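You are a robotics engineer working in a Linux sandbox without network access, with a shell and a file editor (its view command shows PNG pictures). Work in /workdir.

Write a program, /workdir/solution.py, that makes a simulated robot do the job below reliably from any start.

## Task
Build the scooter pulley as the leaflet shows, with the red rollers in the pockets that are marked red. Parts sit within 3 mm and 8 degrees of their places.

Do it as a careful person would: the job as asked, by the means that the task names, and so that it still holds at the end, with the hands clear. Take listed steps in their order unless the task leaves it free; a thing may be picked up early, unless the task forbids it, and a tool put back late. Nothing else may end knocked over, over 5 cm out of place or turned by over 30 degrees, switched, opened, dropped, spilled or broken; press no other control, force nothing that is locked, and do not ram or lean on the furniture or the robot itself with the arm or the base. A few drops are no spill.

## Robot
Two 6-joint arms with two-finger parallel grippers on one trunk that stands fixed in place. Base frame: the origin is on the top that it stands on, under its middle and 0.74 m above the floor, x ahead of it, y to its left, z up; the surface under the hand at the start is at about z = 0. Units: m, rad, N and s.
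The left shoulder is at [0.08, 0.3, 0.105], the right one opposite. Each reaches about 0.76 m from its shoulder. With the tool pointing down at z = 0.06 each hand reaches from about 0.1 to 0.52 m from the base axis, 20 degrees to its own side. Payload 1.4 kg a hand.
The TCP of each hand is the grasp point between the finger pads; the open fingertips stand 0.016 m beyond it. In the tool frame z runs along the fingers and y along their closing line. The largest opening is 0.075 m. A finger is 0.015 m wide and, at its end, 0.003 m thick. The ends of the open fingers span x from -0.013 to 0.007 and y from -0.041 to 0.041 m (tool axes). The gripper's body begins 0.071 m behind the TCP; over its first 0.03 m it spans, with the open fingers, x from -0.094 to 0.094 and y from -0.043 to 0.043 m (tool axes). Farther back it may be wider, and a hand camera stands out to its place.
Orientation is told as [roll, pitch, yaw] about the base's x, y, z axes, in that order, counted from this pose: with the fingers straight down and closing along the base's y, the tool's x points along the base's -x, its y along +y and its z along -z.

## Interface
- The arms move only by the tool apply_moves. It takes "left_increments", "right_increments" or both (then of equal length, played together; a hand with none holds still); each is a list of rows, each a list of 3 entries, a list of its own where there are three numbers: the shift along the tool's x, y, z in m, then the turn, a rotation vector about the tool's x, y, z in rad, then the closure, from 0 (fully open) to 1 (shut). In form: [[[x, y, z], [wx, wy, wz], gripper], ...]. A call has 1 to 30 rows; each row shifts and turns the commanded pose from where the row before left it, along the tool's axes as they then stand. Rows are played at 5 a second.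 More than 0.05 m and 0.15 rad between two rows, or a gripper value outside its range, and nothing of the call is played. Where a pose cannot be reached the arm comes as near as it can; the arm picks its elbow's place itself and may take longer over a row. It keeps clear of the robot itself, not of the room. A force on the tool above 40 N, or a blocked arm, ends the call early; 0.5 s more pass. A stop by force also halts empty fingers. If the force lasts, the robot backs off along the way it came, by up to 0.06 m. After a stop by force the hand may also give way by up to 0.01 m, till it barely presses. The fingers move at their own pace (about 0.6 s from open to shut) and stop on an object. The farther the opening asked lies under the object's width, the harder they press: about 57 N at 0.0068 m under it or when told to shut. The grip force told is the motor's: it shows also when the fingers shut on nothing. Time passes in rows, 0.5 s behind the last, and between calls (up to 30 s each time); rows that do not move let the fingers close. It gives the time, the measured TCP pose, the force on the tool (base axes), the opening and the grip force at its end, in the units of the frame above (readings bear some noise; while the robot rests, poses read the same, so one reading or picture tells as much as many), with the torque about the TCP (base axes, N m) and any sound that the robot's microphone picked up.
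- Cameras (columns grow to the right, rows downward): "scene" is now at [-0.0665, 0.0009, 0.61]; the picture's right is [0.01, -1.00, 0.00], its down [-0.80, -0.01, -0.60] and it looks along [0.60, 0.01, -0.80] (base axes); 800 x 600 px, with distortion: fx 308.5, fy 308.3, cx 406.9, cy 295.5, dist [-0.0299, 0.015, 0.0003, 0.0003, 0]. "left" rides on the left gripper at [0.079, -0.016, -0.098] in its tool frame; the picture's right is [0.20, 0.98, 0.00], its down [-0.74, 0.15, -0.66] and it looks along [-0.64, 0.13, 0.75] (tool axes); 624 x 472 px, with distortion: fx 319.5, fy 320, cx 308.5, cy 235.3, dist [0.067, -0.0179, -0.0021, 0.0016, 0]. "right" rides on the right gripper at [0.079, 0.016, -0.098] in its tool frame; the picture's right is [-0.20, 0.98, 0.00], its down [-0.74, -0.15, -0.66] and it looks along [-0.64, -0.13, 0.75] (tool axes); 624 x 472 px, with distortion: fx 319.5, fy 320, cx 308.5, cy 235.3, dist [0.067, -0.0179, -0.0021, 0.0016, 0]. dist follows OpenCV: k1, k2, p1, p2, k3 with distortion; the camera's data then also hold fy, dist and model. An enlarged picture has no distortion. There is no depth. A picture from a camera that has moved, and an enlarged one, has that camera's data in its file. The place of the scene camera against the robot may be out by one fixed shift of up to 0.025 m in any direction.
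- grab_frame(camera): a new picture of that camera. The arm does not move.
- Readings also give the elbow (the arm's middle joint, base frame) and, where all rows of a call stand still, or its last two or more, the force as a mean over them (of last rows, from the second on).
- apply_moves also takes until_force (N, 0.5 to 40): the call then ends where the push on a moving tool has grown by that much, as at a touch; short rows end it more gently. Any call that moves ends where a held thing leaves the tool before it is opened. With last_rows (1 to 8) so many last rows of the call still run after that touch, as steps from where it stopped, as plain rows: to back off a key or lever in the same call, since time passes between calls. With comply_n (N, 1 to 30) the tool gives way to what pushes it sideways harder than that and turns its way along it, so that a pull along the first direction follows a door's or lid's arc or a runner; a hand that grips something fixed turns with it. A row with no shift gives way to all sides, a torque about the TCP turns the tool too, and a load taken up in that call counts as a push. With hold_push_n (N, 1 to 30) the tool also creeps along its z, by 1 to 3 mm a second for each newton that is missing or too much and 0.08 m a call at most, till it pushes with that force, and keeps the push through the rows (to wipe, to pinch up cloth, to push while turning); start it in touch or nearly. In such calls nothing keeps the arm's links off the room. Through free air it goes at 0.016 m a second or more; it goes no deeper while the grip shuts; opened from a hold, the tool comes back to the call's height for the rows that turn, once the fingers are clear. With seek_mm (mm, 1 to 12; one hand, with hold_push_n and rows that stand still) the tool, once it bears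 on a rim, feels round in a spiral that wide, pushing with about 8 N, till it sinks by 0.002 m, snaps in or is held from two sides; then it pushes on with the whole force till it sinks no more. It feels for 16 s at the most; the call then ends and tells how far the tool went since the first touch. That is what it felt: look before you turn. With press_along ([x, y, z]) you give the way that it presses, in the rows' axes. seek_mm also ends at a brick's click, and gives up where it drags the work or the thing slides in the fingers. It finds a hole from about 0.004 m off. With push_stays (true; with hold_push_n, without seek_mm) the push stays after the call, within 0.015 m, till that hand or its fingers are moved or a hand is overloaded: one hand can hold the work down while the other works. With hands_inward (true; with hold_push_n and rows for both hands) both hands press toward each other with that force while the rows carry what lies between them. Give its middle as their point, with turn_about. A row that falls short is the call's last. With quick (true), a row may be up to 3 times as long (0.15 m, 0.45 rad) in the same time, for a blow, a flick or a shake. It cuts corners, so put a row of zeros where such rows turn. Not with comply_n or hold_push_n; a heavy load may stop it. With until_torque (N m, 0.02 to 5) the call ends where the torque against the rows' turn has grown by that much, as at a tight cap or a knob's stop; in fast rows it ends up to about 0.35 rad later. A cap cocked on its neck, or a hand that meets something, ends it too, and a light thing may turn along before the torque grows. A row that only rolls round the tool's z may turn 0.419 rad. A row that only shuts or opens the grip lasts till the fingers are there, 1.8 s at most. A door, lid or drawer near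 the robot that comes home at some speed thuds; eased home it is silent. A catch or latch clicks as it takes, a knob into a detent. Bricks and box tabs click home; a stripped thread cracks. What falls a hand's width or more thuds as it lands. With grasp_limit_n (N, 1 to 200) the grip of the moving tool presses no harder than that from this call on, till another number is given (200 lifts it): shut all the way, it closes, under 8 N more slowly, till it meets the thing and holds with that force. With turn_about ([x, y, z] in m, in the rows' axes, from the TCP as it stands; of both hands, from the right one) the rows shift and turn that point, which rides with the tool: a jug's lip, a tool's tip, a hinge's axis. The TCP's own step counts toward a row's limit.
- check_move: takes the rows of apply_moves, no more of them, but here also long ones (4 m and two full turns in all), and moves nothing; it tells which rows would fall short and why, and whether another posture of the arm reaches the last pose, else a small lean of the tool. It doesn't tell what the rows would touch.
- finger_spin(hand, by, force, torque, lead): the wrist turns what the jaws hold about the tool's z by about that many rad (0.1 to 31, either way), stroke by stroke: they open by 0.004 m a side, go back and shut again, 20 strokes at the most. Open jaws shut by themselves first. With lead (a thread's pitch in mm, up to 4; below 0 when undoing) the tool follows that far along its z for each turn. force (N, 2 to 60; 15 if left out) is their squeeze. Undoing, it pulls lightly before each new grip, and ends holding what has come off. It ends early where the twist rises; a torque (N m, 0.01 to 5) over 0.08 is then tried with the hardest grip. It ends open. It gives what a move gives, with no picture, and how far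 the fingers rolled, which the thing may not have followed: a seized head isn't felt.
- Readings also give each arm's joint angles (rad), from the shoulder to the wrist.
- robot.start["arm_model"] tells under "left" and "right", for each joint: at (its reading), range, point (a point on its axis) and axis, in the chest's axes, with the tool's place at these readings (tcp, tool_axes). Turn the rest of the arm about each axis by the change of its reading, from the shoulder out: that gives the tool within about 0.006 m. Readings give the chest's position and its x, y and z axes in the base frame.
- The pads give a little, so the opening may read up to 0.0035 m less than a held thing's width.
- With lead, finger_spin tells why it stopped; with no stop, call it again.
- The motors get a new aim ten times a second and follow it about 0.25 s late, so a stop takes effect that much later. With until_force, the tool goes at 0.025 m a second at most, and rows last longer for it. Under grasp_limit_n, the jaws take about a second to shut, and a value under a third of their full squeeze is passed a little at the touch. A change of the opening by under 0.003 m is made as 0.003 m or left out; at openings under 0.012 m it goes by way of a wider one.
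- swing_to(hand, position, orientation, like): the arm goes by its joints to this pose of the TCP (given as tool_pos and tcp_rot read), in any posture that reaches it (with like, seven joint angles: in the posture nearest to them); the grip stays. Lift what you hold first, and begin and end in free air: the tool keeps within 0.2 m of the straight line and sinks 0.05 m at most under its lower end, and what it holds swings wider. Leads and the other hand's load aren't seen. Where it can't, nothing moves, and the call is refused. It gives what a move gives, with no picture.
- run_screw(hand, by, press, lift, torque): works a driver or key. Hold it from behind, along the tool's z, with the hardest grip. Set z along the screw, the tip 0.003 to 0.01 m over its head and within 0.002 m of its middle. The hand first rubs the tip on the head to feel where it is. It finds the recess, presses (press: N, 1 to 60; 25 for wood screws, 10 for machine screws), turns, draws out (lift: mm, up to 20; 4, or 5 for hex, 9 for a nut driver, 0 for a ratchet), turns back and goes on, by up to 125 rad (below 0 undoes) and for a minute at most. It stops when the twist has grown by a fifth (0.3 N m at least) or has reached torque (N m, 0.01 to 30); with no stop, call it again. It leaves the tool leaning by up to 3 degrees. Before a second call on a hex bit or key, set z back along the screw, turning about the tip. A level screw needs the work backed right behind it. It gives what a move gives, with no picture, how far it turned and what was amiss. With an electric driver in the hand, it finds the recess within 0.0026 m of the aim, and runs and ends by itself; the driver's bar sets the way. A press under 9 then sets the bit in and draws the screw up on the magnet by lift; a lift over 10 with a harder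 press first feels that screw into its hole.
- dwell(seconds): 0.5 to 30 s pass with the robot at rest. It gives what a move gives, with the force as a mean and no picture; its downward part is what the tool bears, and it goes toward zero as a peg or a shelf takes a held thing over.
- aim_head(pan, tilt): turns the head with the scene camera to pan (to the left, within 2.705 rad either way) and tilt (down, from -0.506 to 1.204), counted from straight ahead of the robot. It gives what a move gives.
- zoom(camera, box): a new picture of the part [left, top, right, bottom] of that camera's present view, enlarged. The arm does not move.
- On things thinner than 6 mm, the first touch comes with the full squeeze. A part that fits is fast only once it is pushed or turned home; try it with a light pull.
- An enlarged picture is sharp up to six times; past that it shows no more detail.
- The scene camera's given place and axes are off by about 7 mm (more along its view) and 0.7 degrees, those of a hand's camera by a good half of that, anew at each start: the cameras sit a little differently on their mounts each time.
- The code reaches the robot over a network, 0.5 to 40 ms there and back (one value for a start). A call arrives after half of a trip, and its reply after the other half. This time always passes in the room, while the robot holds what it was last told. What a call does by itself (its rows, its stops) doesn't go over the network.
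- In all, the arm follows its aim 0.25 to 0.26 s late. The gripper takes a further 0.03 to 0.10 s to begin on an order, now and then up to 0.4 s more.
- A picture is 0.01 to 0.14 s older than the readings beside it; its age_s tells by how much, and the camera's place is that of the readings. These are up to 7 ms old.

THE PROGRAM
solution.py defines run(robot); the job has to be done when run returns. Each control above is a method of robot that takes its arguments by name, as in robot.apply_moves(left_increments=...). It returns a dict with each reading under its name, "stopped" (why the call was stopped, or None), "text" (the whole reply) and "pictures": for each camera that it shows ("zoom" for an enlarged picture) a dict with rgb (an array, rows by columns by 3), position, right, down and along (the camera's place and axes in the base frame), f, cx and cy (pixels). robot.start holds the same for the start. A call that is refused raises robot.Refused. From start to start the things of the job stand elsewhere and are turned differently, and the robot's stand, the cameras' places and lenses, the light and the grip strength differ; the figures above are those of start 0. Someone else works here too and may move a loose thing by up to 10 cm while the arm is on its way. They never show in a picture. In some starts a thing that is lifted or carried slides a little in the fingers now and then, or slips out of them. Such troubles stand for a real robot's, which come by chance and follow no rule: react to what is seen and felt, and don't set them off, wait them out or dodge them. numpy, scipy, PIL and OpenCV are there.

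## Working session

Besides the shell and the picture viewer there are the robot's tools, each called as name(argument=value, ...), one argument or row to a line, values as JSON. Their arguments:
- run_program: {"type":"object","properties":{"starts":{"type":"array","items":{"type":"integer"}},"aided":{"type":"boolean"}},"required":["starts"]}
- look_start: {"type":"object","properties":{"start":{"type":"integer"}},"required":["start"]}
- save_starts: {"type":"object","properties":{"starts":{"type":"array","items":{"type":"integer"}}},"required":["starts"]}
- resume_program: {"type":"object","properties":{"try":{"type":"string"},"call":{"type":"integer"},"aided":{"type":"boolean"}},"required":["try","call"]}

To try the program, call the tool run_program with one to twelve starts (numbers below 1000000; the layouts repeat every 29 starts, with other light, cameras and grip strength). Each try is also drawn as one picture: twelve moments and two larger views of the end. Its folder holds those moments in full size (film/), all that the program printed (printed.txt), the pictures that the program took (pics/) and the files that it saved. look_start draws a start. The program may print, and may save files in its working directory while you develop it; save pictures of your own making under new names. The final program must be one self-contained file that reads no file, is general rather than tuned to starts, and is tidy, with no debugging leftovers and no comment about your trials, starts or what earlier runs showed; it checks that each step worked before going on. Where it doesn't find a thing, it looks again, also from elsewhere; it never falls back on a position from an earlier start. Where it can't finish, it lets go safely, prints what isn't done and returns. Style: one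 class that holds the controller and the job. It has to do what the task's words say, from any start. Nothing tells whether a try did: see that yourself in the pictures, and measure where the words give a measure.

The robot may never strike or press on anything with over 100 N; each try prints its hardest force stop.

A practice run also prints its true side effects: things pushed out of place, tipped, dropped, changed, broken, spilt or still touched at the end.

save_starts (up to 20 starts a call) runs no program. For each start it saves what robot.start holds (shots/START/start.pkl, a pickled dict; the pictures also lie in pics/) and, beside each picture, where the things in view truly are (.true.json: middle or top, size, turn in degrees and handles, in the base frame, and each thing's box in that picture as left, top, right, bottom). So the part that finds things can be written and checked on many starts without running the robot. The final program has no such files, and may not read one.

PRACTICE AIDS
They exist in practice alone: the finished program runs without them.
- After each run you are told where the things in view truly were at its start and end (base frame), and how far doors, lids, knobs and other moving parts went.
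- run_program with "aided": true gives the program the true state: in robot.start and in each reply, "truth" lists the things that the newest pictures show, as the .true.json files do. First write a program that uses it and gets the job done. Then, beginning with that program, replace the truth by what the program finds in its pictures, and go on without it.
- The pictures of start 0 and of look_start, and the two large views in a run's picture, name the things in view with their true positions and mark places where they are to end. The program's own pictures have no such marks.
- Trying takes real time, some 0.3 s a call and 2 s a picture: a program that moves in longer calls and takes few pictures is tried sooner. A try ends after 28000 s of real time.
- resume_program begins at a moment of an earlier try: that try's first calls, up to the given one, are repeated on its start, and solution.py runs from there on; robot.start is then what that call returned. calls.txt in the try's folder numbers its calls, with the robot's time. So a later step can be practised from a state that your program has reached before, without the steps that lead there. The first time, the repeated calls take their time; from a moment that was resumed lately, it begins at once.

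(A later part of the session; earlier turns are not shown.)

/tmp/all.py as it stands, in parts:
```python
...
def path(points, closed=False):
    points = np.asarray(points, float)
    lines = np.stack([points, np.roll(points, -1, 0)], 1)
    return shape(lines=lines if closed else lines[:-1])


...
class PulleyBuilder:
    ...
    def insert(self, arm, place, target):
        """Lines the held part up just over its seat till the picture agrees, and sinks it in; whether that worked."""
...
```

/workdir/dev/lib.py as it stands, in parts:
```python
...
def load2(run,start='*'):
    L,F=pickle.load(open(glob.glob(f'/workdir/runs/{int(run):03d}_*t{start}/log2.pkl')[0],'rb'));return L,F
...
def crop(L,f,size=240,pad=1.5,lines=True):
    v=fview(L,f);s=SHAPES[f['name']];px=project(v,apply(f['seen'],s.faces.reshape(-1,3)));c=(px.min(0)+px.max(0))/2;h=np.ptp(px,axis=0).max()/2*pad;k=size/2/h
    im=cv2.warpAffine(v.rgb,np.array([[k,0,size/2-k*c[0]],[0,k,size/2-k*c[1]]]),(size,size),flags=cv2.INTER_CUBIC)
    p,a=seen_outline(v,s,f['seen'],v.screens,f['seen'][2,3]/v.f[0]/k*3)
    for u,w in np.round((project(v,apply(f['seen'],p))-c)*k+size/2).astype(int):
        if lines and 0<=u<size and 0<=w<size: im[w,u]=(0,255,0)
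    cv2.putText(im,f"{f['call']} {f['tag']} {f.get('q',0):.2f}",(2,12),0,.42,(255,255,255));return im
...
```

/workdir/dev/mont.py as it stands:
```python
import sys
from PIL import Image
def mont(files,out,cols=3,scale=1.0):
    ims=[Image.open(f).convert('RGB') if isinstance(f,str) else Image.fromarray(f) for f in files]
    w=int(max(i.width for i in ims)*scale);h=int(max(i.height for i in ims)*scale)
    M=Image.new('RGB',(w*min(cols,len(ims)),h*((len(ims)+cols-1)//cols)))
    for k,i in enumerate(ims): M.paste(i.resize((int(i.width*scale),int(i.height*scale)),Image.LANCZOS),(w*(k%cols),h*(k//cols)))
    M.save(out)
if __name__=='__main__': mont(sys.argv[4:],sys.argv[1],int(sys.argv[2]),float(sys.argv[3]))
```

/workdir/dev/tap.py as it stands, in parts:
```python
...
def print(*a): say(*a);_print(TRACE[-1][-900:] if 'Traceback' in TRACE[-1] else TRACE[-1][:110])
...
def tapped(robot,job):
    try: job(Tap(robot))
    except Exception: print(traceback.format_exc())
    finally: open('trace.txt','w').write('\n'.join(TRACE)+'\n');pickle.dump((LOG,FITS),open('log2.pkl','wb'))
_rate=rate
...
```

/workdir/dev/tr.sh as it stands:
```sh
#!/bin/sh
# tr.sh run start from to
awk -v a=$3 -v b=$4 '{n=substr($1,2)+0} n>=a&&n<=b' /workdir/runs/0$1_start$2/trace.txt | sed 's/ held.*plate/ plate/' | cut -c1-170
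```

```bash
cd /workdir && cat dev/lib.py | head -120; ls dev
```

```text
import numpy as np, cv2, pickle, json, sys, glob, os
from types import SimpleNamespace as Record
from scipy.spatial.transform import Rotation
from PIL import Image
np.set_printoptions(precision=4,suppress=True,linewidth=200)
PIXEL_MIDDLE=0.5; EDGE_NOISE=2.0
open('/tmp/all.py','w').write(''.join(open(_f).read() for _f in sorted(glob.glob('/workdir/src/*.py'))));exec(compile(open('/tmp/all.py').read(),'/tmp/all.py','exec'))
exec(open('/workdir/dev/mont.py').read().split("if __name__")[0])
def draw(view,s,T,img=None,col=(0,255,0),screens=None,step=0.0004,up=1):
    img=cv2.resize(view.rgb,None,fx=up,fy=up,interpolation=cv2.INTER_CUBIC) if img is None else img
    p,a=seen_outline(view,s,T,screens,step)
    for u,v in (project(view,apply(T,p))+.5)*up-.5: img[int(round(v)),int(round(u))]=col
    return img
def shape_fit(build,par,free,views,poses,spreads=(0.0015,0.001,0.0006,0.0004,0.00025,0.00018),screens=None,prior=None,sd=1.0,step=0.0006,group=None,extra=None):
    """joint fit of shape parameters (mm) and poses"""
    par=dict(par);poses=list(poses);n=len(free);p0=dict(par);T0=list(poses)
    group=group or list(range(len(views)));extra=extra or [{}]*len(views)
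    prior=loose(0.02,0.2) if prior is None else prior
    for spread in spreads:
      for rep in range(2):
        data=[]
        for i,v in enumerate(views):
            T=poses[group[i]]
            if i==0 or extra[i]!=extra[i-1]: s=build(**par,**extra[i]); ds=[build(**{**par,k:par[k]+1e-3},**extra[i]) for k in free]
            sigma=max(spread*v.f[0]/T[2,3],0.7);blur=1.0 if sigma<2.2 else 1.6 if sigma<5 else 3.0
            eye=inv(T)[:3,3]
            def alll(s):
                return np.concatenate([s.lines] + [line for profile in s.barrels for line in silhouette(profile, eye)])
            L=alll(s);ln=np.linalg.norm(L[:,1]-L[:,0],axis=1);ends=np.cumsum(ln);at=np.arange(step/2,ends[-1],step);j=np.searchsorted(ends,at);t=((ends[j]-at)/ln[j])[:,None]
            P=lambda L:L[j,1]*(1-t)+L[j,0]*t
            pts=P(L);al=unit(L[j,1]-L[j,0]);there=apply(T,pts)
            k=inside(v,project(v,there),4)&(np.linalg.norm(np.cross(unit(there),al@T[:3,:3].T),axis=1)>0.25)
            k[k]=~hidden(there[k],apply(T,s.faces))
            if screens is not None and screens[i] is not None: k[k]=~hidden(there[k],screens[i])
            px,nm=pixels_and_normals(v,T,pts[k],al[k]);a,w=edge_peaks(v,blur,px,nm,3.5*sigma)
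            J=np.zeros((k.sum(),n+6*len(poses)))
            for m,d in enumerate(ds): J[:,m]=((project(v,apply(T,P(alll(d))[k]))-px)*nm).sum(1)/1e-3
            for m,d in enumerate(1e-5*np.eye(6)): J[:,n+6*group[i]+m]=((project(v,apply(nudge(T,d),pts[k]))-px)*nm).sum(1)/1e-5
            data.append((J,a,w,np.full(len(J),sigma)))
        J,a,w0,sg=[np.concatenate(x) for x in zip(*data)]
        import scipy.linalg as sl
        PR=sl.block_diag(np.eye(n)/sd**2,*[prior]*len(poses));off=np.concatenate([[par[k]-p0[k] for k in free]]+[between(A,B) for A,B in zip(T0,poses)])
        d=np.zeros(J.shape[1])
        for _ in range(8):
            gap=a-(J@d)[:,None];w=w0*np.exp(-.5*(gap/sg[:,None])**2);tot=w.sum(1);tr=tot/(tot+.25);pull=(w*gap).sum(1)/(tot+1e-9)
            H=(J.T*(tr/sg**2/4))@J+PR;d+=np.linalg.solve(H,J.T@(tr*pull/sg**2/4)-PR@(off+d))
        for m,k in enumerate(free): par[k]+=d[m]
        poses=[nudge(T,d[n+6*i:n+6*i+6]) for i,T in enumerate(poses)]
    sdv=np.sqrt(np.diag(np.linalg.inv(H)))[:n]
    print(', '.join(f'{k}={par[k]:.2f}({e:.2f})' for k,e in zip(free,sdv)),'share',tr.mean().round(3),'rms px',np.sqrt((tr*pull**2).sum()/tr.sum()).round(2))
    return par,poses
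def blobs_red(view):
    x=view.rgb.astype(float);m=((x[...,0]>1.9*x[...,1])&(x[...,0]>1.9*x[...,2])&(x[...,0]>80)).astype(np.uint8)
    n,l,st,c=cv2.connectedComponentsWithStats(m);return [c[i] for i in range(1,n) if st[i,4]>30]
def load(run):
    L=pickle.load(open(glob.glob(f'/workdir/runs/{run}*/log.pkl')[0],'rb'))
    for e in L:
        for k,p in e['r']['pictures'].items():
            if p['rgb'].ndim<3: p['rgb']=cv2.imdecode(p['rgb'],1)
            e['view']=view_of(p)
    return L

import inspect
def defaults(f): return {k:float(v.default) for k,v in inspect.signature(f).parameters.items() if k!='gap'}

def shot(s):
    st=pickle.load(open(f'/workdir/shots/{s}/start.pkl','rb'));return st,json.load(open(f'/workdir/shots/{s}/pics/000_scene.true.json'))['things']
def load2(run,start='*'):
    L,F=pickle.load(open(glob.glob(f'/workdir/runs/{int(run):03d}_*t{start}/log2.pkl')[0],'rb'));return L,F
def pic(L,n,cam=None):
    P=L[n]['r']['pictures'];p=dict(P[cam] if cam else list(P.values())[0]);p['rgb']=np.ascontiguousarray(cv2.imdecode(p['rgb'],1)[...,::-1]);v=view_of(p);v.call=n;return v
SHAPES={k.name:k.shape for k in KINDS};SHAPES['sheave']=sheave_shape((0,2,4));KIND={k.name:k for k in KINDS}
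def fview(L,f):
    v=pic(L,f['call']);v.camera=f['camera'];v.screens=f['screens'].astype(float);return v
def crop(L,f,size=240,pad=1.5,lines=True):
    v=fview(L,f);s=SHAPES[f['name']];px=project(v,apply(f['seen'],s.faces.reshape(-1,3)));c=(px.min(0)+px.max(0))/2;h=np.ptp(px,axis=0).max()/2*pad;k=size/2/h
    im=cv2.warpAffine(v.rgb,np.array([[k,0,size/2-k*c[0]],[0,k,size/2-k*c[1]]]),(size,size),flags=cv2.INTER_CUBIC)
    p,a=seen_outline(v,s,f['seen'],v.screens,f['seen'][2,3]/v.f[0]/k*3)
    for u,w in np.round((project(v,apply(f['seen'],p))-c)*k+size/2).astype(int):
        if lines and 0<=u<size and 0<=w<size: im[w,u]=(0,255,0)
    cv2.putText(im,f"{f['call']} {f['tag']} {f.get('q',0):.2f}",(2,12),0,.42,(255,255,255));return im
MM=np.array([1e3]*3+[57.3]*3)
a10.py
a11.py
a12.py
a4.pkl
a4.py
a4b.py
a4c.py
a5.py
a7.py
a8.py
a9.py
base.py
base2.py
e1.py
e10.py
e2.py
e3.py
e4.py
e5.py
e6.py
e7.py
e8.py
e9.py
e_drop.py
e_far.py
ed.py
fit2.py
fit_parts.py
fit_sheave.py
fit_sheave2.py
head.py
lib.py
lint.py
mk.sh
mont.py
replay.py
sheave_par.pkl
sheave_views.pkl
sim.py
stat.py
t1.py
t_env.py
t_far.py
t_resurvey.py
t_survey.py
t_trace.py
tap.py
tr.sh
yaws.py
zooms.py
```

```bash
cd /workdir && cat > dev/t_shoe.py <<'E'
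import sys;sys.path.insert(0,'dev')
from lib import *
run,st,a,b=map(int,sys.argv[1:5])
L,F=load2(run,st)
for n in range(a,b+1):
    r=L[n]['r']
    if r and L[n]['name']=='zoom' and 'truth' in r:
        t={x['name']:x for x in r['truth']}
        if n==a or len(sys.argv)>5: print(r['truth'][0])
        sh=[x for x in r['truth'] if 'sheave' in x['name']]
        pl=[x for x in r['truth'] if 'plate' in x['name']]
        if sh and pl:
            print(n,{k:v for k,v in sh[0].items() if k in('centre','yaw','tilt')},{k:v for k,v in pl[0].items() if k in('centre','yaw','tilt')})
E
python dev/t_shoe.py 28 30 357 430 | cut -c1-300; cat dev/zooms.py
```

```text
{'name': 'red roller', 'centre': [0.52, -0.037, 0.034], 'size': [0.018, 0.018, 0.014], 'yaw': 57.0, 'tilt': 90, 'foot_top_z': [0.021, 0.046]}
357 {'centre': [0.506, -0.058, 0.037], 'yaw': 177.0, 'tilt': 0} {'centre': [0.507, -0.058, 0.051], 'yaw': 177.0, 'tilt': 0}
362 {'centre': [0.506, -0.058, 0.037], 'yaw': 178.0, 'tilt': 0} {'centre': [0.507, -0.058, 0.051], 'yaw': 177.0, 'tilt': 0}
365 {'centre': [0.506, -0.058, 0.037], 'yaw': 178.0, 'tilt': 0} {'centre': [0.507, -0.058, 0.051], 'yaw': 177.0, 'tilt': 0}
369 {'centre': [0.507, -0.058, 0.037], 'yaw': 176.0, 'tilt': 0} {'centre': [0.507, -0.058, 0.051], 'yaw': 177.0, 'tilt': 3}
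373 {'centre': [0.507, -0.058, 0.037], 'yaw': 175.0, 'tilt': 0} {'centre': [0.507, -0.057, 0.051], 'yaw': 177.0, 'tilt': 3}
377 {'centre': [0.507, -0.058, 0.037], 'yaw': 174.0, 'tilt': 0} {'centre': [0.507, -0.057, 0.051], 'yaw': 177.0, 'tilt': 3}
379 {'centre': [0.507, -0.058, 0.037], 'yaw': 174.0, 'tilt': 0} {'centre': [0.507, -0.057, 0.052], 'yaw': 177.0, 'tilt': 4}
381 {'centre': [0.507, -0.058, 0.037], 'yaw': 174.0, 'tilt': 0} {'centre': [0.507, -0.057, 0.052], 'yaw': 177.0, 'tilt': 5}
385 {'centre': [0.507, -0.058, 0.037], 'yaw': 174.0, 'tilt': 0} {'centre': [0.507, -0.057, 0.051], 'yaw': 177.0, 'tilt': 3}
389 {'centre': [0.507, -0.058, 0.037], 'yaw': 174.0, 'tilt': 0} {'centre': [0.507, -0.057, 0.051], 'yaw': 177.0, 'tilt': 3}
393 {'centre': [0.507, -0.058, 0.037], 'yaw': 174.0, 'tilt': 0} {'centre': [0.507, -0.057, 0.051], 'yaw': 177.0, 'tilt': 3}
398 {'centre': [0.507, -0.058, 0.037], 'yaw': 173.0, 'tilt': 0} {'centre': [0.507, -0.057, 0.051], 'yaw': 177.0, 'tilt': 0}
401 {'centre': [0.507, -0.058, 0.037], 'yaw': 173.0, 'tilt': 0} {'centre': [0.507, -0.057, 0.051], 'yaw': 177.0, 'tilt': 0}
407 {'centre': [0.507, -0.058, 0.037], 'yaw': 173.0, 'tilt': 0} {'centre': [0.507, -0.057, 0.051], 'yaw': 177.0, 'tilt': 0}
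412 {'centre': [0.507, -0.058, 0.037], 'yaw': 173.0, 'tilt': 0} {'centre': [0.507, -0.057, 0.051], 'yaw': 176.0, 'tilt': 0}
416 {'centre': [0.507, -0.058, 0.037], 'yaw': 175.0, 'tilt': 0} {'centre': [0.507, -0.058, 0.051], 'yaw': 177.0, 'tilt': 2}
420 {'centre': [0.508, -0.059, 0.037], 'yaw': 177.0, 'tilt': 0} {'centre': [0.508, -0.058, 0.051], 'yaw': 178.0, 'tilt': 3}
424 {'centre': [0.508, -0.059, 0.037], 'yaw': 179.0, 'tilt': 0} {'centre': [0.508, -0.058, 0.051], 'yaw': 178.0, 'tilt': 3}
429 {'centre': [0.508, -0.059, 0.037], 'yaw': 179.0, 'tilt': 0} {'centre': [0.508, -0.058, 0.051], 'yaw': 178.0, 'tilt': 0}
# zooms.py run start n n n ... : montage of pictures with the best rated fit drawn
exec(open('/workdir/dev/lib.py').read())
L,F=load2(*sys.argv[1:3]);ims=[]
ns=list(map(int,sys.argv[3:]))
if not ns: print([(n,e['kw']['camera'][0]) for n,e in enumerate(L) if e['name']=='zoom'].__repr__().replace(' ','').replace("'",''));sys.exit()
for n in ns:
    v=pic(L,n);im=v.rgb.copy();fs=[f for f in F if f['call']==n and f['tag']=='rate']
    if fs:
        f=max(fs,key=lambda f:f['q']);p,a=seen_outline(v,SHAPES[f['name']],f['seen'],None,.001)
        for u,w in np.round(project(v,apply(f['seen'],p))).astype(int): cv2.circle(im,(u,w),1,(0,255,0),-1)
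    im=cv2.resize(im,(468,354),interpolation=cv2.INTER_AREA);cv2.putText(im,f"{n} {f['q']:.2f}" if fs else str(n),(4,16),0,.55,(255,255,255),2);ims.append(im)
mont(ims,'/tmp/m.png',3)
```

```bash
cd /workdir && ls runs/*/log2.pkl | tr '\n' ' '; cat > dev/t_shoe.py <<'E'
import sys,re;sys.path.insert(0,'dev')
from lib import *
rows=[]
for d in sorted(glob.glob('runs/0*/log2.pkl')):
    run,st=re.match(r'runs/(\d+)_start(\d+)',d).groups()
    if int(run)<int(sys.argv[1]): continue
    L,F=load2(run,st)
    if 'truth' not in L[0]['r']: continue
    out=[]
    for line in open(d.replace('log2.pkl','trace.txt')):
        m=re.match(r'\[(\d+)\].* plate (\[.*?\]) notch',line)
        if not m: continue
        n=int(m[1]);e=eval(m[2]);r=L[n]['r']
        sh=[x for x in r['truth'] if 'sheave' in x['name']];pl=[x for x in r['truth'] if 'plate' in x['name']]
        if sh and pl:
            t=(pl[0]['yaw']-sh[0]['yaw']+60)%120-60
            rows.append((e[5],t,pl[0]['tilt']))
            if abs(e[5]-t)>1.5: out.append(f"{n}:{e[5]}/{t:.0f}/t{pl[0]['tilt']}")
    print(run,st,*out)
rows=np.array(rows)
for t in range(6):
    k=rows[:,2]==t
    if k.any(): print('tilt',t,k.sum(),'rms',np.std(rows[k,0]-rows[k,1]).round(2),'mean',np.mean(rows[k,0]-rows[k,1]).round(2))
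E
python dev/t_shoe.py 19
```

```text
runs/008_start0/log2.pkl runs/008_start18/log2.pkl runs/008_start9/log2.pkl runs/009_start0/log2.pkl runs/010_start0/log2.pkl runs/011_start0/log2.pkl runs/012_start0/log2.pkl runs/013_start0/log2.pkl runs/014_start0/log2.pkl runs/014_start2/log2.pkl runs/014_start3/log2.pkl runs/015_start0/log2.pkl runs/015_start2/log2.pkl runs/015_start3/log2.pkl runs/016_start2/log2.pkl runs/017_start0/log2.pkl runs/017_start2/log2.pkl runs/017_start3/log2.pkl runs/018_start16/log2.pkl runs/018_start3/log2.pkl runs/018_start4/log2.pkl runs/018_start5/log2.pkl runs/018_start6/log2.pkl runs/018_start9/log2.pkl runs/019_start10/log2.pkl runs/019_start11/log2.pkl runs/019_start12/log2.pkl runs/019_start13/log2.pkl runs/019_start14/log2.pkl runs/019_start15/log2.pkl runs/019_start17/log2.pkl runs/019_start18/log2.pkl runs/019_start5/log2.pkl runs/019_start6/log2.pkl runs/019_start7/log2.pkl runs/019_start8/log2.pkl runs/020_start0/log2.pkl runs/020_start16/log2.pkl runs/020_start19/log2.pkl runs/020_start2/log2.pkl runs/020_start4/log2.pkl runs/020_start7/log2.pkl runs/021_start0/log2.pkl runs/021_start2/log2.pkl runs/021_start4/log2.pkl runs/021_start7/log2.pkl runs/022_start11/log2.pkl runs/022_start13/log2.pkl runs/022_start15/log2.pkl runs/022_start16/log2.pkl runs/022_start19/log2.pkl runs/022_start2/log2.pkl runs/023_start13/log2.pkl runs/023_start19/log2.pkl runs/023_start3/log2.pkl runs/023_start9/log2.pkl runs/024_start20/log2.pkl runs/024_start21/log2.pkl runs/024_start22/log2.pkl runs/024_start23/log2.pkl runs/024_start24/log2.pkl runs/024_start25/log2.pkl runs/024_start26/log2.pkl runs/024_start27/log2.pkl runs/024_start28/log2.pkl runs/026_start1/log2.pkl runs/026_start27/log2.pkl runs/027_start1/log2.pkl runs/027_start25/log2.pkl runs/027_start27/log2.pkl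 runs/027_start56/log2.pkl runs/028_start1/log2.pkl runs/028_start25/log2.pkl runs/028_start27/log2.pkl runs/028_start30/log2.pkl runs/028_start54/log2.pkl runs/028_start56/log2.pkl 019 10
019 11
019 12
019 13
019 14
019 15
019 17
019 18
019 5
019 6
019 7 305:-1.0/1/t1
019 8
020 0
020 16
020 19
020 2
020 4
020 7
021 0
021 2
021 4
021 7
022 11
022 13
022 15
022 16
022 19
022 2
023 13
023 19
023 3
023 9
026 1
026 27
027 1
027 25
027 27
027 56
028 1 426:-2.6/1/t3 430:-2.2/2/t3 432:-2.4/2/t3 436:-3.2/3/t3 438:-3.3/3/t2 440:-3.0/3/t4 444:-2.9/3/t3 448:-3.1/3/t3 450:-3.0/2/t3 454:-3.1/2/t3 456:-2.8/2/t3 458:-2.7/3/t4 464:-3.5/3/t0 469:-3.1/3/t0 471:-4.6/3/t0 474:-3.8/3/t0 477:-4.1/3/t0 481:-3.5/3/t3 485:-3.5/2/t3 487:-3.8/2/t3 491:-3.5/3/t3 493:-3.7/3/t3 497:-3.6/3/t3 502:0.4/4/t0 504:0.8/4/t0 506:0.8/4/t0 512:1.0/3/t0 518:1.4/3/t1 520:1.3/3/t1 522:1.3/3/t1 562:3.7/1/t0 602:-0.9/-3/t3 606:-1.0/-3/t3 610:-0.8/-3/t3 623:-3.8/-2/t0
028 25
028 27
028 30 369:-0.6/1/t3 373:-0.6/2/t3 377:-0.5/3/t3 379:-0.6/3/t4 381:-0.6/3/t5 385:-0.8/3/t3 389:-0.7/3/t3 393:-0.6/3/t3 416:4.1/2/t2 420:4.1/1/t3 424:4.2/-1/t3 429:3.0/-1/t0 462:-2.5/0/t2 464:-2.6/0/t2 466:-2.4/0/t3 470:-2.3/0/t2 474:-2.1/0/t3 480:-2.2/0/t2 484:-2.3/0/t2
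028 54 443:2.4/0/t1
028 56
tilt 0 399 rms 0.98 mean -0.02
tilt 1 32 rms 0.92 mean -0.13
tilt 2 77 rms 1.1 mean -0.11
tilt 3 69 rms 2.65 mean -1.32
tilt 4 9 rms 2.46 mean -1.79
tilt 5 6 rms 1.34 mean -0.7
```

```bash
cd /workdir && cat > /tmp/v.py <<'E'
import sys;sys.path.insert(0,'dev')
from lib import *
ims=[]
for st,ns in ((1,(421,436,469)),(30,(365,385,412))):
    L,F=load2(28,st)
    for n in ns:
        while L[n]['name']!='zoom': n+=1
        fs=[f for f in F if f['call']==n and f['name']=='ramp plate']
        f=max(fs,key=lambda f:f['q']);print(st,n,[round(f['q'],2) for f in fs])
        ims.append(crop(L,f,520,1.2))
mont(ims,'/tmp/m.png',3)
E
python /tmp/v.py
```

```text
1 422 [0.76, 0.76, 0.68]
1 436 [0.67, 0.7, 0.67]
1 469 [0.67, 0.66, 0.66]
30 365 [0.77, 0.76, 0.76]
30 385 [0.69, 0.69, 0.69]
30 412 [0.78, 0.78, 0.78]
```

View /tmp/m.png

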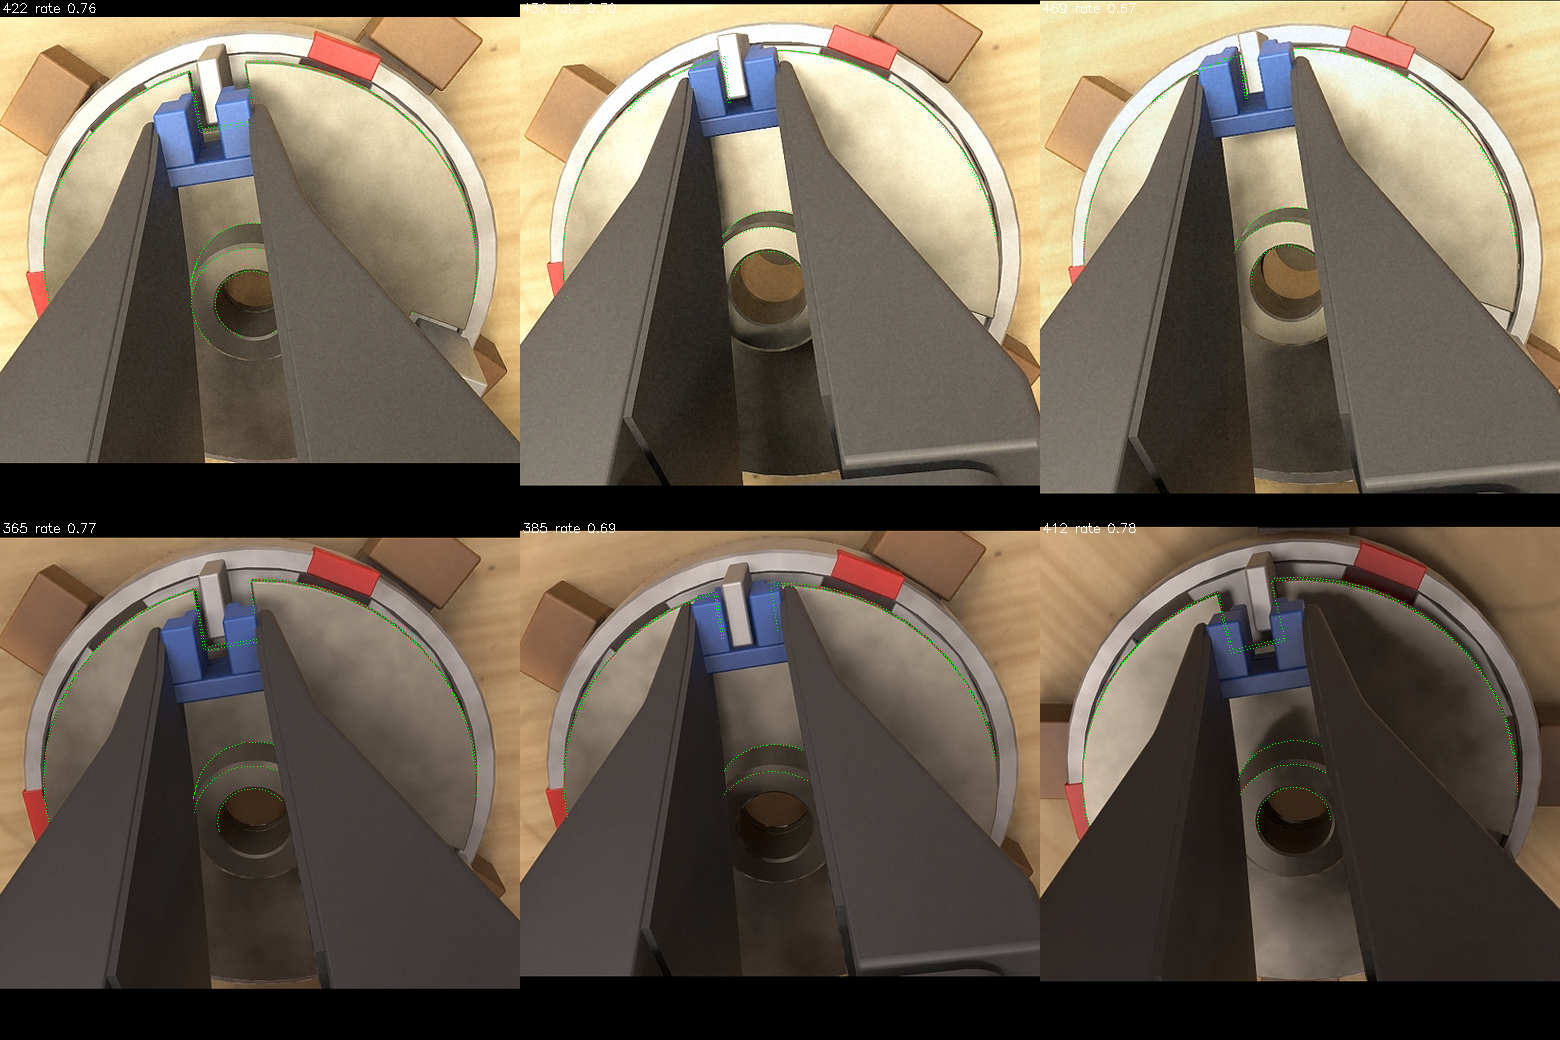

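```bash
cd /workdir && sh dev/tr.sh 28 1 405 640 | cut -c1-150; cat dev/replay.py
```

```text
[409] survey gui0.69 gui0.52 gui0.42
[409] search gui0.69[-187.3,242.1,7.6]/5 gui0.52[-6.1,-143.1,6.9]/0 gui0.42[-186.6,30.2,9.5]/14
[413] sight gui0.80[-190.3,31.1,8.3]/0
[416] == picked guide shoe right  cost 0.55 gap 15.0 at [-5.0,-0.0,17.5] t 696.8
[420]   miss [2.1,2.3,64.5,-0.1,0.6,0.5] q 0.76 0.78 plate [0.8,-0.2,28.3,-0.5,0.2,0.1] notch [0.8,-0.1,-0.3]
[422]   miss [0.7,0.7,51.3,0.7,-0.1,0.2] q 0.78 0.78 plate [0.8,-0.2,28.3,-0.3,0.3,-0.0] notch [0.8,-0.2,-0.4]
[426]   miss [2.4,-0.2,39.7,-0.4,7.6,1.5] q 0.77 0.84 plate [0.6,0.0,28.8,-0.1,1.2,-2.6] notch [0.5,-1.8,-0.6]
[430]   miss [2.0,-0.3,41.9,1.3,-6.3,0.2] q 0.73 0.71 plate [0.1,-0.1,28.8,0.1,1.0,-2.2] notch [0.1,-1.6,-0.4]
[432]   miss [1.7,-0.1,39.4,-0.7,7.2,0.1] q 0.75 0.74 plate [0.2,-0.2,28.7,-0.3,1.3,-2.4] notch [0.2,-1.9,-0.8]
[436]   miss [1.7,-0.5,42.1,0.2,-8.9,-0.3] q 0.74 0.72 plate [0.2,0.0,28.9,0.2,0.8,-3.2] notch [0.1,-2.3,-0.2]
[438]   miss [2.0,-0.1,39.2,-0.3,8.7,-0.0] q 0.76 0.8 plate [0.3,0.0,28.7,-0.1,1.0,-3.3] notch [0.2,-2.3,-0.4]
[440]   miss [1.6,-0.4,42.3,0.6,-9.2,-0.1] q 0.75 0.73 plate [1.6,-0.3,28.7,-0.2,-1.5,-3.0] notch [1.5,-2.4,1.3]
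[444]   miss [1.9,-0.2,39.2,0.1,8.4,0.2] q 0.74 0.81 plate [0.4,0.2,28.8,-0.2,1.4,-2.9] notch [0.3,-1.9,-0.6]
[448]   miss [1.6,-0.6,42.5,1.4,-9.1,-0.1] q 0.75 0.7 plate [0.3,0.3,29.0,0.5,0.5,-3.1] notch [0.3,-1.9,0.1]
[450]   miss [2.0,-0.0,38.7,0.2,8.9,0.0] q 0.74 0.76 plate [0.5,0.4,28.6,-0.2,1.3,-3.0] notch [0.4,-1.7,-0.9]
[454]   miss [1.6,-0.5,42.4,1.8,-8.9,0.1] q 0.74 0.72 plate [0.4,0.4,29.0,0.4,0.4,-3.1] notch [0.4,-1.9,0.2]
[456]   miss [2.0,-0.1,39.4,1.0,8.5,0.4] q 0.75 0.8 plate [0.6,0.3,28.8,0.0,1.0,-2.8] notch [0.5,-1.7,-0.5]
[458]   miss [1.7,-0.5,42.0,0.6,-8.9,-0.3] q 0.75 0.72 plate [1.7,-0.3,28.9,-0.3,-1.2,-2.7] notch [1.6,-2.2,1.2]
[459]   lower False [0.0,-1.6,45.2,1.1,-0.1,0.4] [-2.5, -0.2, 0.2]
[464]   miss [1.4,2.4,52.7,-0.2,11.8,1.6] q 0.75 0.76 plate [2.5,-0.3,28.6,0.6,-0.2,-3.5] notch [2.5,-2.8,0.2]
[469]   miss [1.8,-0.9,54.5,0.3,-12.9,-1.1] q 0.78 0.76 plate [1.0,0.3,29.1,-0.0,-0.5,-3.1] notch [0.9,-1.9,0.9]
[471]   miss [-0.5,1.2,52.4,-0.7,13.0,0.9] q 0.75 0.75 plate [0.6,0.4,28.8,-0.1,-0.1,-4.6] notch [0.5,-2.9,0.3]
[474]   miss [0.9,-1.4,55.8,-0.1,-13.0,-0.8] q 0.76 0.75 plate [0.8,0.3,29.0,0.2,-0.6,-3.8] notch [0.7,-2.4,0.9]
[477]   miss [0.0,0.3,53.6,-0.2,-0.8,0.6] q 0.76 0.8 plate [0.6,0.2,28.9,-0.0,-0.5,-4.1] notch [0.5,-2.7,0.8]
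[481]   miss [2.0,0.0,38.0,1.3,10.2,0.0] q 0.76 0.77 plate [0.8,0.6,28.3,0.2,1.5,-3.5] notch [0.7,-1.9,-1.3]
[485]   miss [1.9,-0.5,42.1,1.4,-9.4,-0.1] q 0.75 0.7 plate [1.1,0.5,28.9,0.2,0.9,-3.5] notch [1.0,-2.0,-0.2]
[487]   miss [1.8,0.0,38.5,1.0,8.5,0.4] q 0.76 0.76 plate [0.9,0.8,28.2,-0.1,1.6,-3.8] notch [0.8,-1.9,-1.4]
[491]   miss [1.8,-0.5,42.2,1.6,-9.2,0.5] q 0.75 0.71 plate [1.2,0.5,29.0,0.3,0.8,-3.5] notch [1.1,-2.0,-0.1]
[493]   miss [1.8,0.0,38.3,0.9,8.4,0.5] q 0.77 0.73 plate [1.0,0.8,28.3,0.0,1.5,-3.7] notch [0.9,-1.9,-1.3]
[497]   miss [1.7,-0.6,42.4,1.8,-8.8,0.7] q 0.74 0.7 plate [1.1,0.6,28.9,0.4,0.7,-3.6] notch [1.0,-2.0,-0.1]
[497] Setback: the guide shoe can't be brought to its seat as it is held
[497]   noskim
[497]   noskim
[502]   miss [-4.7,3.7,66.8,-0.1,13.0,0.6] q 0.71 0.75 plate [1.4,0.9,28.4,0.6,-0.1,0.4] notch [-1.5,1.0,-0.5]
[504]   miss [-2.6,2.0,53.1,0.2,-1.1,0.6] q 0.68 0.79 plate [1.0,1.1,28.9,-0.2,0.3,0.8] notch [-1.4,0.9,0.6]
[506]   miss [0.4,-0.1,52.8,0.1,1.5,-0.1] q 0.68 0.79 plate [0.9,1.0,28.6,-0.2,0.0,0.8] notch [-1.3,0.8,0.2]
[510]   miss [-0.7,0.6,41.5,-0.1,-1.1,-2.0] q 0.71 0.71 plate [1.4,0.9,28.4,-0.2,0.2,0.9] notch [-1.5,1.4,0.2]
[512]   miss [-0.6,0.6,41.4,-0.1,-0.8,-0.6] q 0.69 0.7 plate [1.0,1.0,28.5,-0.3,0.1,1.0] notch [-1.4,1.1,0.2]
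[514]   miss [-0.6,0.6,41.3,-0.3,-1.0,-0.6] q 0.7 0.72 plate [1.0,1.1,28.5,-0.3,-0.0,1.3] notch [-1.4,1.2,0.2]
[518]   miss [-0.4,0.4,40.4,-1.4,1.0,-0.3] q 0.7 0.71 plate [0.8,1.3,28.5,0.7,-0.3,1.4] notch [-1.5,1.0,-0.5]
[520]   miss [-0.6,0.5,40.9,-0.3,-0.3,-0.0] q 0.7 0.71 plate [0.7,1.3,28.6,0.1,-0.2,1.3] notch [-1.5,0.8,-0.1]
[522]   miss [-0.6,0.5,41.1,-0.3,-0.5,-0.2] q 0.71 0.72 plate [0.7,1.3,28.6,0.1,-0.0,1.3] notch [-1.5,0.9,0.0]
[526]   miss [-0.4,0.6,40.5,-0.5,0.8,-0.4] q 0.7 0.71 plate [0.5,1.4,28.6,0.7,-0.4,1.3] notch [-1.5,0.7,-0.4]
[528]   miss [-0.6,0.6,40.9,-0.8,0.0,-0.1] q 0.71 0.71 plate [0.5,1.5,28.6,-0.0,-0.2,1.5] notch [-1.6,0.7,0.1]
[530]   miss [-0.6,0.6,41.4,-0.7,-0.7,-0.3] q 0.7 0.71 plate [0.6,1.4,28.6,-0.3,0.0,1.5] notch [-1.5,0.8,0.3]
[534]   miss [-0.4,0.4,40.4,-1.7,0.8,-0.9] q 0.68 0.72 plate [0.4,1.5,28.6,0.7,-0.4,1.6] notch [-1.5,0.7,-0.5]
[536]   miss [-0.5,0.5,40.3,-0.4,0.2,-0.2] q 0.72 0.72 plate [0.1,1.6,28.5,0.3,-0.6,2.0] notch [-1.5,0.7,-0.4]
[538]   miss [-0.5,0.4,40.6,-1.0,-0.2,-0.2] q 0.7 0.72 plate [0.1,1.7,28.4,0.2,-0.4,2.2] notch [-1.5,0.8,-0.3]
[542]   miss [-0.4,0.5,39.8,-1.5,1.2,-0.1] q 0.69 0.75 plate [0.1,1.8,28.4,0.8,-0.7,2.5] notch [-1.6,0.9,-0.9]
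[546]   miss [-0.5,0.6,40.2,-1.0,0.1,0.2] q 0.7 0.71 plate [0.0,1.9,28.4,0.5,-0.4,2.7] notch [-1.7,1.0,-0.6]
[548]   miss [-0.5,0.5,40.1,-1.6,0.5,0.1] q 0.69 0.74 plate [0.0,1.9,28.3,0.5,-0.4,3.1] notch [-1.7,1.3,-0.6]
[550]   miss [-0.4,0.6,40.2,-0.9,0.1,0.2] q 0.71 0.72 plate [0.0,1.9,28.4,0.6,-0.4,3.2] notch [-1.7,1.3,-0.6]
[551]   lower False [-2.6,1.4,44.9,-1.4,1.1,0.2] [-2.6, -0.9, 0.2]
[554]   miss [-0.1,0.5,51.5,-0.8,-0.3,-0.2] q 0.67 0.79 plate [0.2,1.7,28.6,-0.3,0.1,3.3] notch [-1.6,1.6,0.4]
[558]   miss [-0.3,0.4,39.6,-1.0,1.4,0.4] q 0.71 0.75 plate [0.0,1.8,28.3,1.0,-0.9,3.5] notch [-1.7,1.6,-1.1]
[562]   miss [-0.4,0.5,40.1,-1.0,0.2,0.0] q 0.7 0.7 plate [-0.1,1.8,28.4,0.1,-0.4,3.7] notch [-1.6,1.6,-0.3]
[562] Setback: the guide shoe can't be brought to its seat as it is held
[574] sight gui0.88[-84.8,78.5,8.0]/13
[576] == picked guide shoe right  cost 0.27 gap 15.4 at [-4.6,-0.0,16.2] t 986.9
[580]   miss [-2.7,-0.2,64.8,1.3,-10.0,0.6] q 0.78 0.81 plate [0.3,1.6,28.5,-0.2,0.3,1.9] notch [0.3,3.0,-0.3]
[583]   miss [-0.4,1.4,51.5,0.0,0.0,-0.2] q 0.77 0.81 plate [0.4,1.6,28.5,-0.2,-0.1,1.9] notch [0.4,2.9,0.1]
[586]   miss [-0.3,0.3,51.5,0.2,-0.3,-0.5] q 0.79 0.83 plate [0.3,1.5,28.4,-0.2,-0.1,1.5] notch [0.3,2.6,-0.0]
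[590]   miss [3.2,0.6,39.0,-0.3,4.2,-0.4] q 0.78 0.65 plate [0.4,1.5,28.5,-0.2,1.1,1.7] notch [0.4,2.6,-0.7]
[594]   miss [2.5,0.5,38.9,-0.9,-2.0,-1.4] q 0.8 0.71 plate [0.1,1.2,28.4,-0.0,1.2,0.5] notch [0.0,1.5,-1.0]
[598]   miss [2.9,0.4,39.2,-0.8,2.6,-3.1] q 0.79 0.61 plate [0.1,1.0,28.4,-0.4,1.4,-0.7] notch [0.1,0.5,-1.1]
[602]   miss [2.7,0.4,38.8,-1.9,-3.4,0.0] q 0.8 0.8 plate [0.0,0.9,28.3,-0.3,1.5,-0.9] notch [0.0,0.3,-1.2]
[606]   miss [3.0,0.4,38.4,-1.2,1.6,-1.1] q 0.8 0.76 plate [0.1,0.9,28.4,-0.4,1.4,-1.0] notch [0.1,0.2,-1.2]
[610]   miss [2.9,0.5,38.6,-1.0,1.0,-0.5] q 0.79 0.75 plate [0.2,0.9,28.4,-0.4,1.2,-0.8] notch [0.2,0.3,-1.0]
[611]   lower False [-0.2,-0.6,44.8,-1.3,0.8,-0.3] [2.0, 1.8, -0.2]
[614]   miss [3.4,2.5,52.0,0.0,-1.8,-0.3] q 0.78 0.85 plate [0.2,0.9,28.4,-0.2,-0.1,-3.7] notch [0.2,-1.7,0.0]
[617]   miss [0.0,2.0,52.5,0.2,-0.2,-0.1] q 0.77 0.83 plate [0.2,0.9,28.5,-0.3,-0.1,-3.7] notch [0.1,-1.7,0.0]
[619]   miss [-0.2,0.5,52.4,-0.0,0.5,-0.1] q 0.77 0.8 plate [0.1,0.9,28.4,-0.1,-0.0,-3.8] notch [0.1,-1.8,-0.1]
[623]   miss [3.5,-0.2,36.2,1.2,5.6,1.0] q 0.79 0.57 plate [0.3,1.0,28.4,-0.2,-0.2,-3.8] notch [0.2,-1.7,0.0]
[623]   lower True [3.5,-0.2,36.2,1.2,5.6,1.0] [3.3, 1.2, 1.2]
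[628]   seat True [2.9,-0.1,33.8,0.8,0.4,0.1] 0.74 [0.66 0.66 0.67 0.8  0.8  0.78 0.76] plate [0.3,1.0,28.5,-0.1,0.1,-1.3] notch [0.3,0.0,-0.0]
[632] sight gui0.89[-172.5,262.4,7.1]/2
[634] == picked guide shoe right RELAY cost 5.14 gap 12.2 at [-5.0,-0.0,10.7] t 1077.3
exec(open('/workdir/dev/lib.py').read())
class Replay:
    class Refused(Exception): pass
    def __init__(s,L): s.L=L;s.n=0;s.start=s.at(0)
    def at(s,n):
        r=dict(s.L[n]['r']);r['pictures']={k:{**p,'rgb':np.ascontiguousarray(cv2.imdecode(p['rgb'],1)[...,::-1])} for k,p in r['pictures'].items()};return r
    def __getattr__(s,name):
        def f(**kw):
            s.n+=1;assert s.L[s.n]['name']==name,(s.n,name,s.L[s.n]['name'])
            if s.L[s.n]['r'] is None: raise s.Refused()
            return s.at(s.n)
        return f
```

```bash
cd /workdir && cat > /tmp/v.py <<'E'
import sys;sys.path.insert(0,'dev')
from lib import *
ims=[]
L,F=load2(28,1)
for n in (422,426,430,464,469):
    fs=[f for f in F if f['call']==n and f['name']=='guide shoe' and f['tag']=='rate']
    print(n,[round(f['q'],2) for f in fs],[round(f['share'],2) for f in fs],[(x['centre'],x['tilt']) for x in L[n]['r']['truth'] if 'shoe' in x['name'] and x['centre'][2]>.04])
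    f=max(fs,key=lambda f:f['q'])
    ims.append([crop(L,fs[0],300,1.3,False),crop(L,fs[0],300,1.3),crop(L,f,300,1.3)])
mont([i[k] for k in range(3) for i in ims],'/tmp/m.png',5)
E
python /tmp/v.py; grep -E '^\[(422|426|430|432|436|464|469|471|474|477|502|506|510)\]' runs/028_start1/trace.txt | cut -c1-130
```

```text
422 [np.float64(0.78), np.float64(0.71), np.float64(0.72), np.float64(0.73)] [0.72, 0.74, 0.75, 0.77] [([0.507, -0.021, 0.066], 0)]
426 [np.float64(0.75), np.float64(0.82), np.float64(0.83), np.float64(0.84)] [0.75, 0.84, 0.83, 0.82] [([0.509, -0.018, 0.053], 1)]
430 [np.float64(0.71), np.float64(0.72), np.float64(0.72), np.float64(0.73)] [0.75, 0.79, 0.79, 0.81] [([0.51, -0.018, 0.053], 8)]
464 [np.float64(0.76), np.float64(0.77), np.float64(0.75), np.float64(0.78)] [0.74, 0.73, 0.74, 0.77] [([0.509, -0.017, 0.066], 2)]
469 [np.float64(0.76), np.float64(0.69), np.float64(0.69), np.float64(0.72)] [0.68, 0.69, 0.71, 0.74] [([0.511, -0.018, 0.066], 13)]
[422]   miss [0.7,0.7,51.3,0.7,-0.1,0.2] q 0.78 0.78 held [2.0,-0.0,-0.6,-0.5,0.4,-0.1]  plate [0.8,-0.2,28.3,-0.3,0.3,-0.0] notch
[426]   miss [2.4,-0.2,39.7,-0.4,7.6,1.5] q 0.77 0.84 held [1.3,-0.1,-1.2,-0.1,-8.2,0.1] SLID plate [0.6,0.0,28.8,-0.1,1.2,-2.6] n
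[430]   miss [2.0,-0.3,41.9,1.3,-6.3,0.2] q 0.73 0.71 held [2.6,-0.2,-1.6,0.5,-2.3,0.5] SLID plate [0.1,-0.1,28.8,0.1,1.0,-2.2] no
[432]   miss [1.7,-0.1,39.4,-0.7,7.2,0.1] q 0.75 0.74 held [0.8,-0.2,-1.1,-0.1,-10.6,0.2] SLID plate [0.2,-0.2,28.7,-0.3,1.3,-2.4]
[436]   miss [1.7,-0.5,42.1,0.2,-8.9,-0.3] q 0.74 0.72 held [2.5,0.0,-1.4,-0.2,-1.7,0.3] SLID plate [0.2,0.0,28.9,0.2,0.8,-3.2] no
[464]   miss [1.4,2.4,52.7,-0.2,11.8,1.6] q 0.75 0.76 held [0.6,-0.1,-1.5,-0.2,-14.0,-0.1] SLID plate [2.5,-0.3,28.6,0.6,-0.2,-3.5
[469]   miss [1.8,-0.9,54.5,0.3,-12.9,-1.1] q 0.78 0.76 held [2.2,-0.0,-1.0,-0.5,-1.0,0.1] SLID plate [1.0,0.3,29.1,-0.0,-0.5,-3.1
[471]   miss [-0.5,1.2,52.4,-0.7,13.0,0.9] q 0.75 0.75 held [0.5,-0.2,-1.4,-0.3,-14.0,-0.2] SLID plate [0.6,0.4,28.8,-0.1,-0.1,-4.
[474]   miss [0.9,-1.4,55.8,-0.1,-13.0,-0.8] q 0.76 0.75 held [2.5,0.1,-1.4,-0.5,-1.8,0.1] SLID plate [0.8,0.3,29.0,0.2,-0.6,-3.8]
[477]   miss [0.0,0.3,53.6,-0.2,-0.8,0.6] q 0.76 0.8 held [2.3,-0.0,-1.1,-0.4,-1.0,-0.0] SLID plate [0.6,0.2,28.9,-0.0,-0.5,-4.1] 
[502]   miss [-4.7,3.7,66.8,-0.1,13.0,0.6] q 0.71 0.75 held [0.4,-0.1,-1.4,-0.3,-14.5,-0.2] SLID plate [1.4,0.9,28.4,0.6,-0.1,0.4]
[506]   miss [0.4,-0.1,52.8,0.1,1.5,-0.1] q 0.68 0.79 held [0.1,-0.2,-1.2,-0.2,-15.7,-0.1] SLID plate [0.9,1.0,28.6,-0.2,0.0,0.8] 
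[510]   miss [-0.7,0.6,41.5,-0.1,-1.1,-2.0] q 0.71 0.71 held [0.0,-0.3,-1.1,0.1,-15.4,-0.1] SLID plate [1.4,0.9,28.4,-0.2,0.2,0.9]
```

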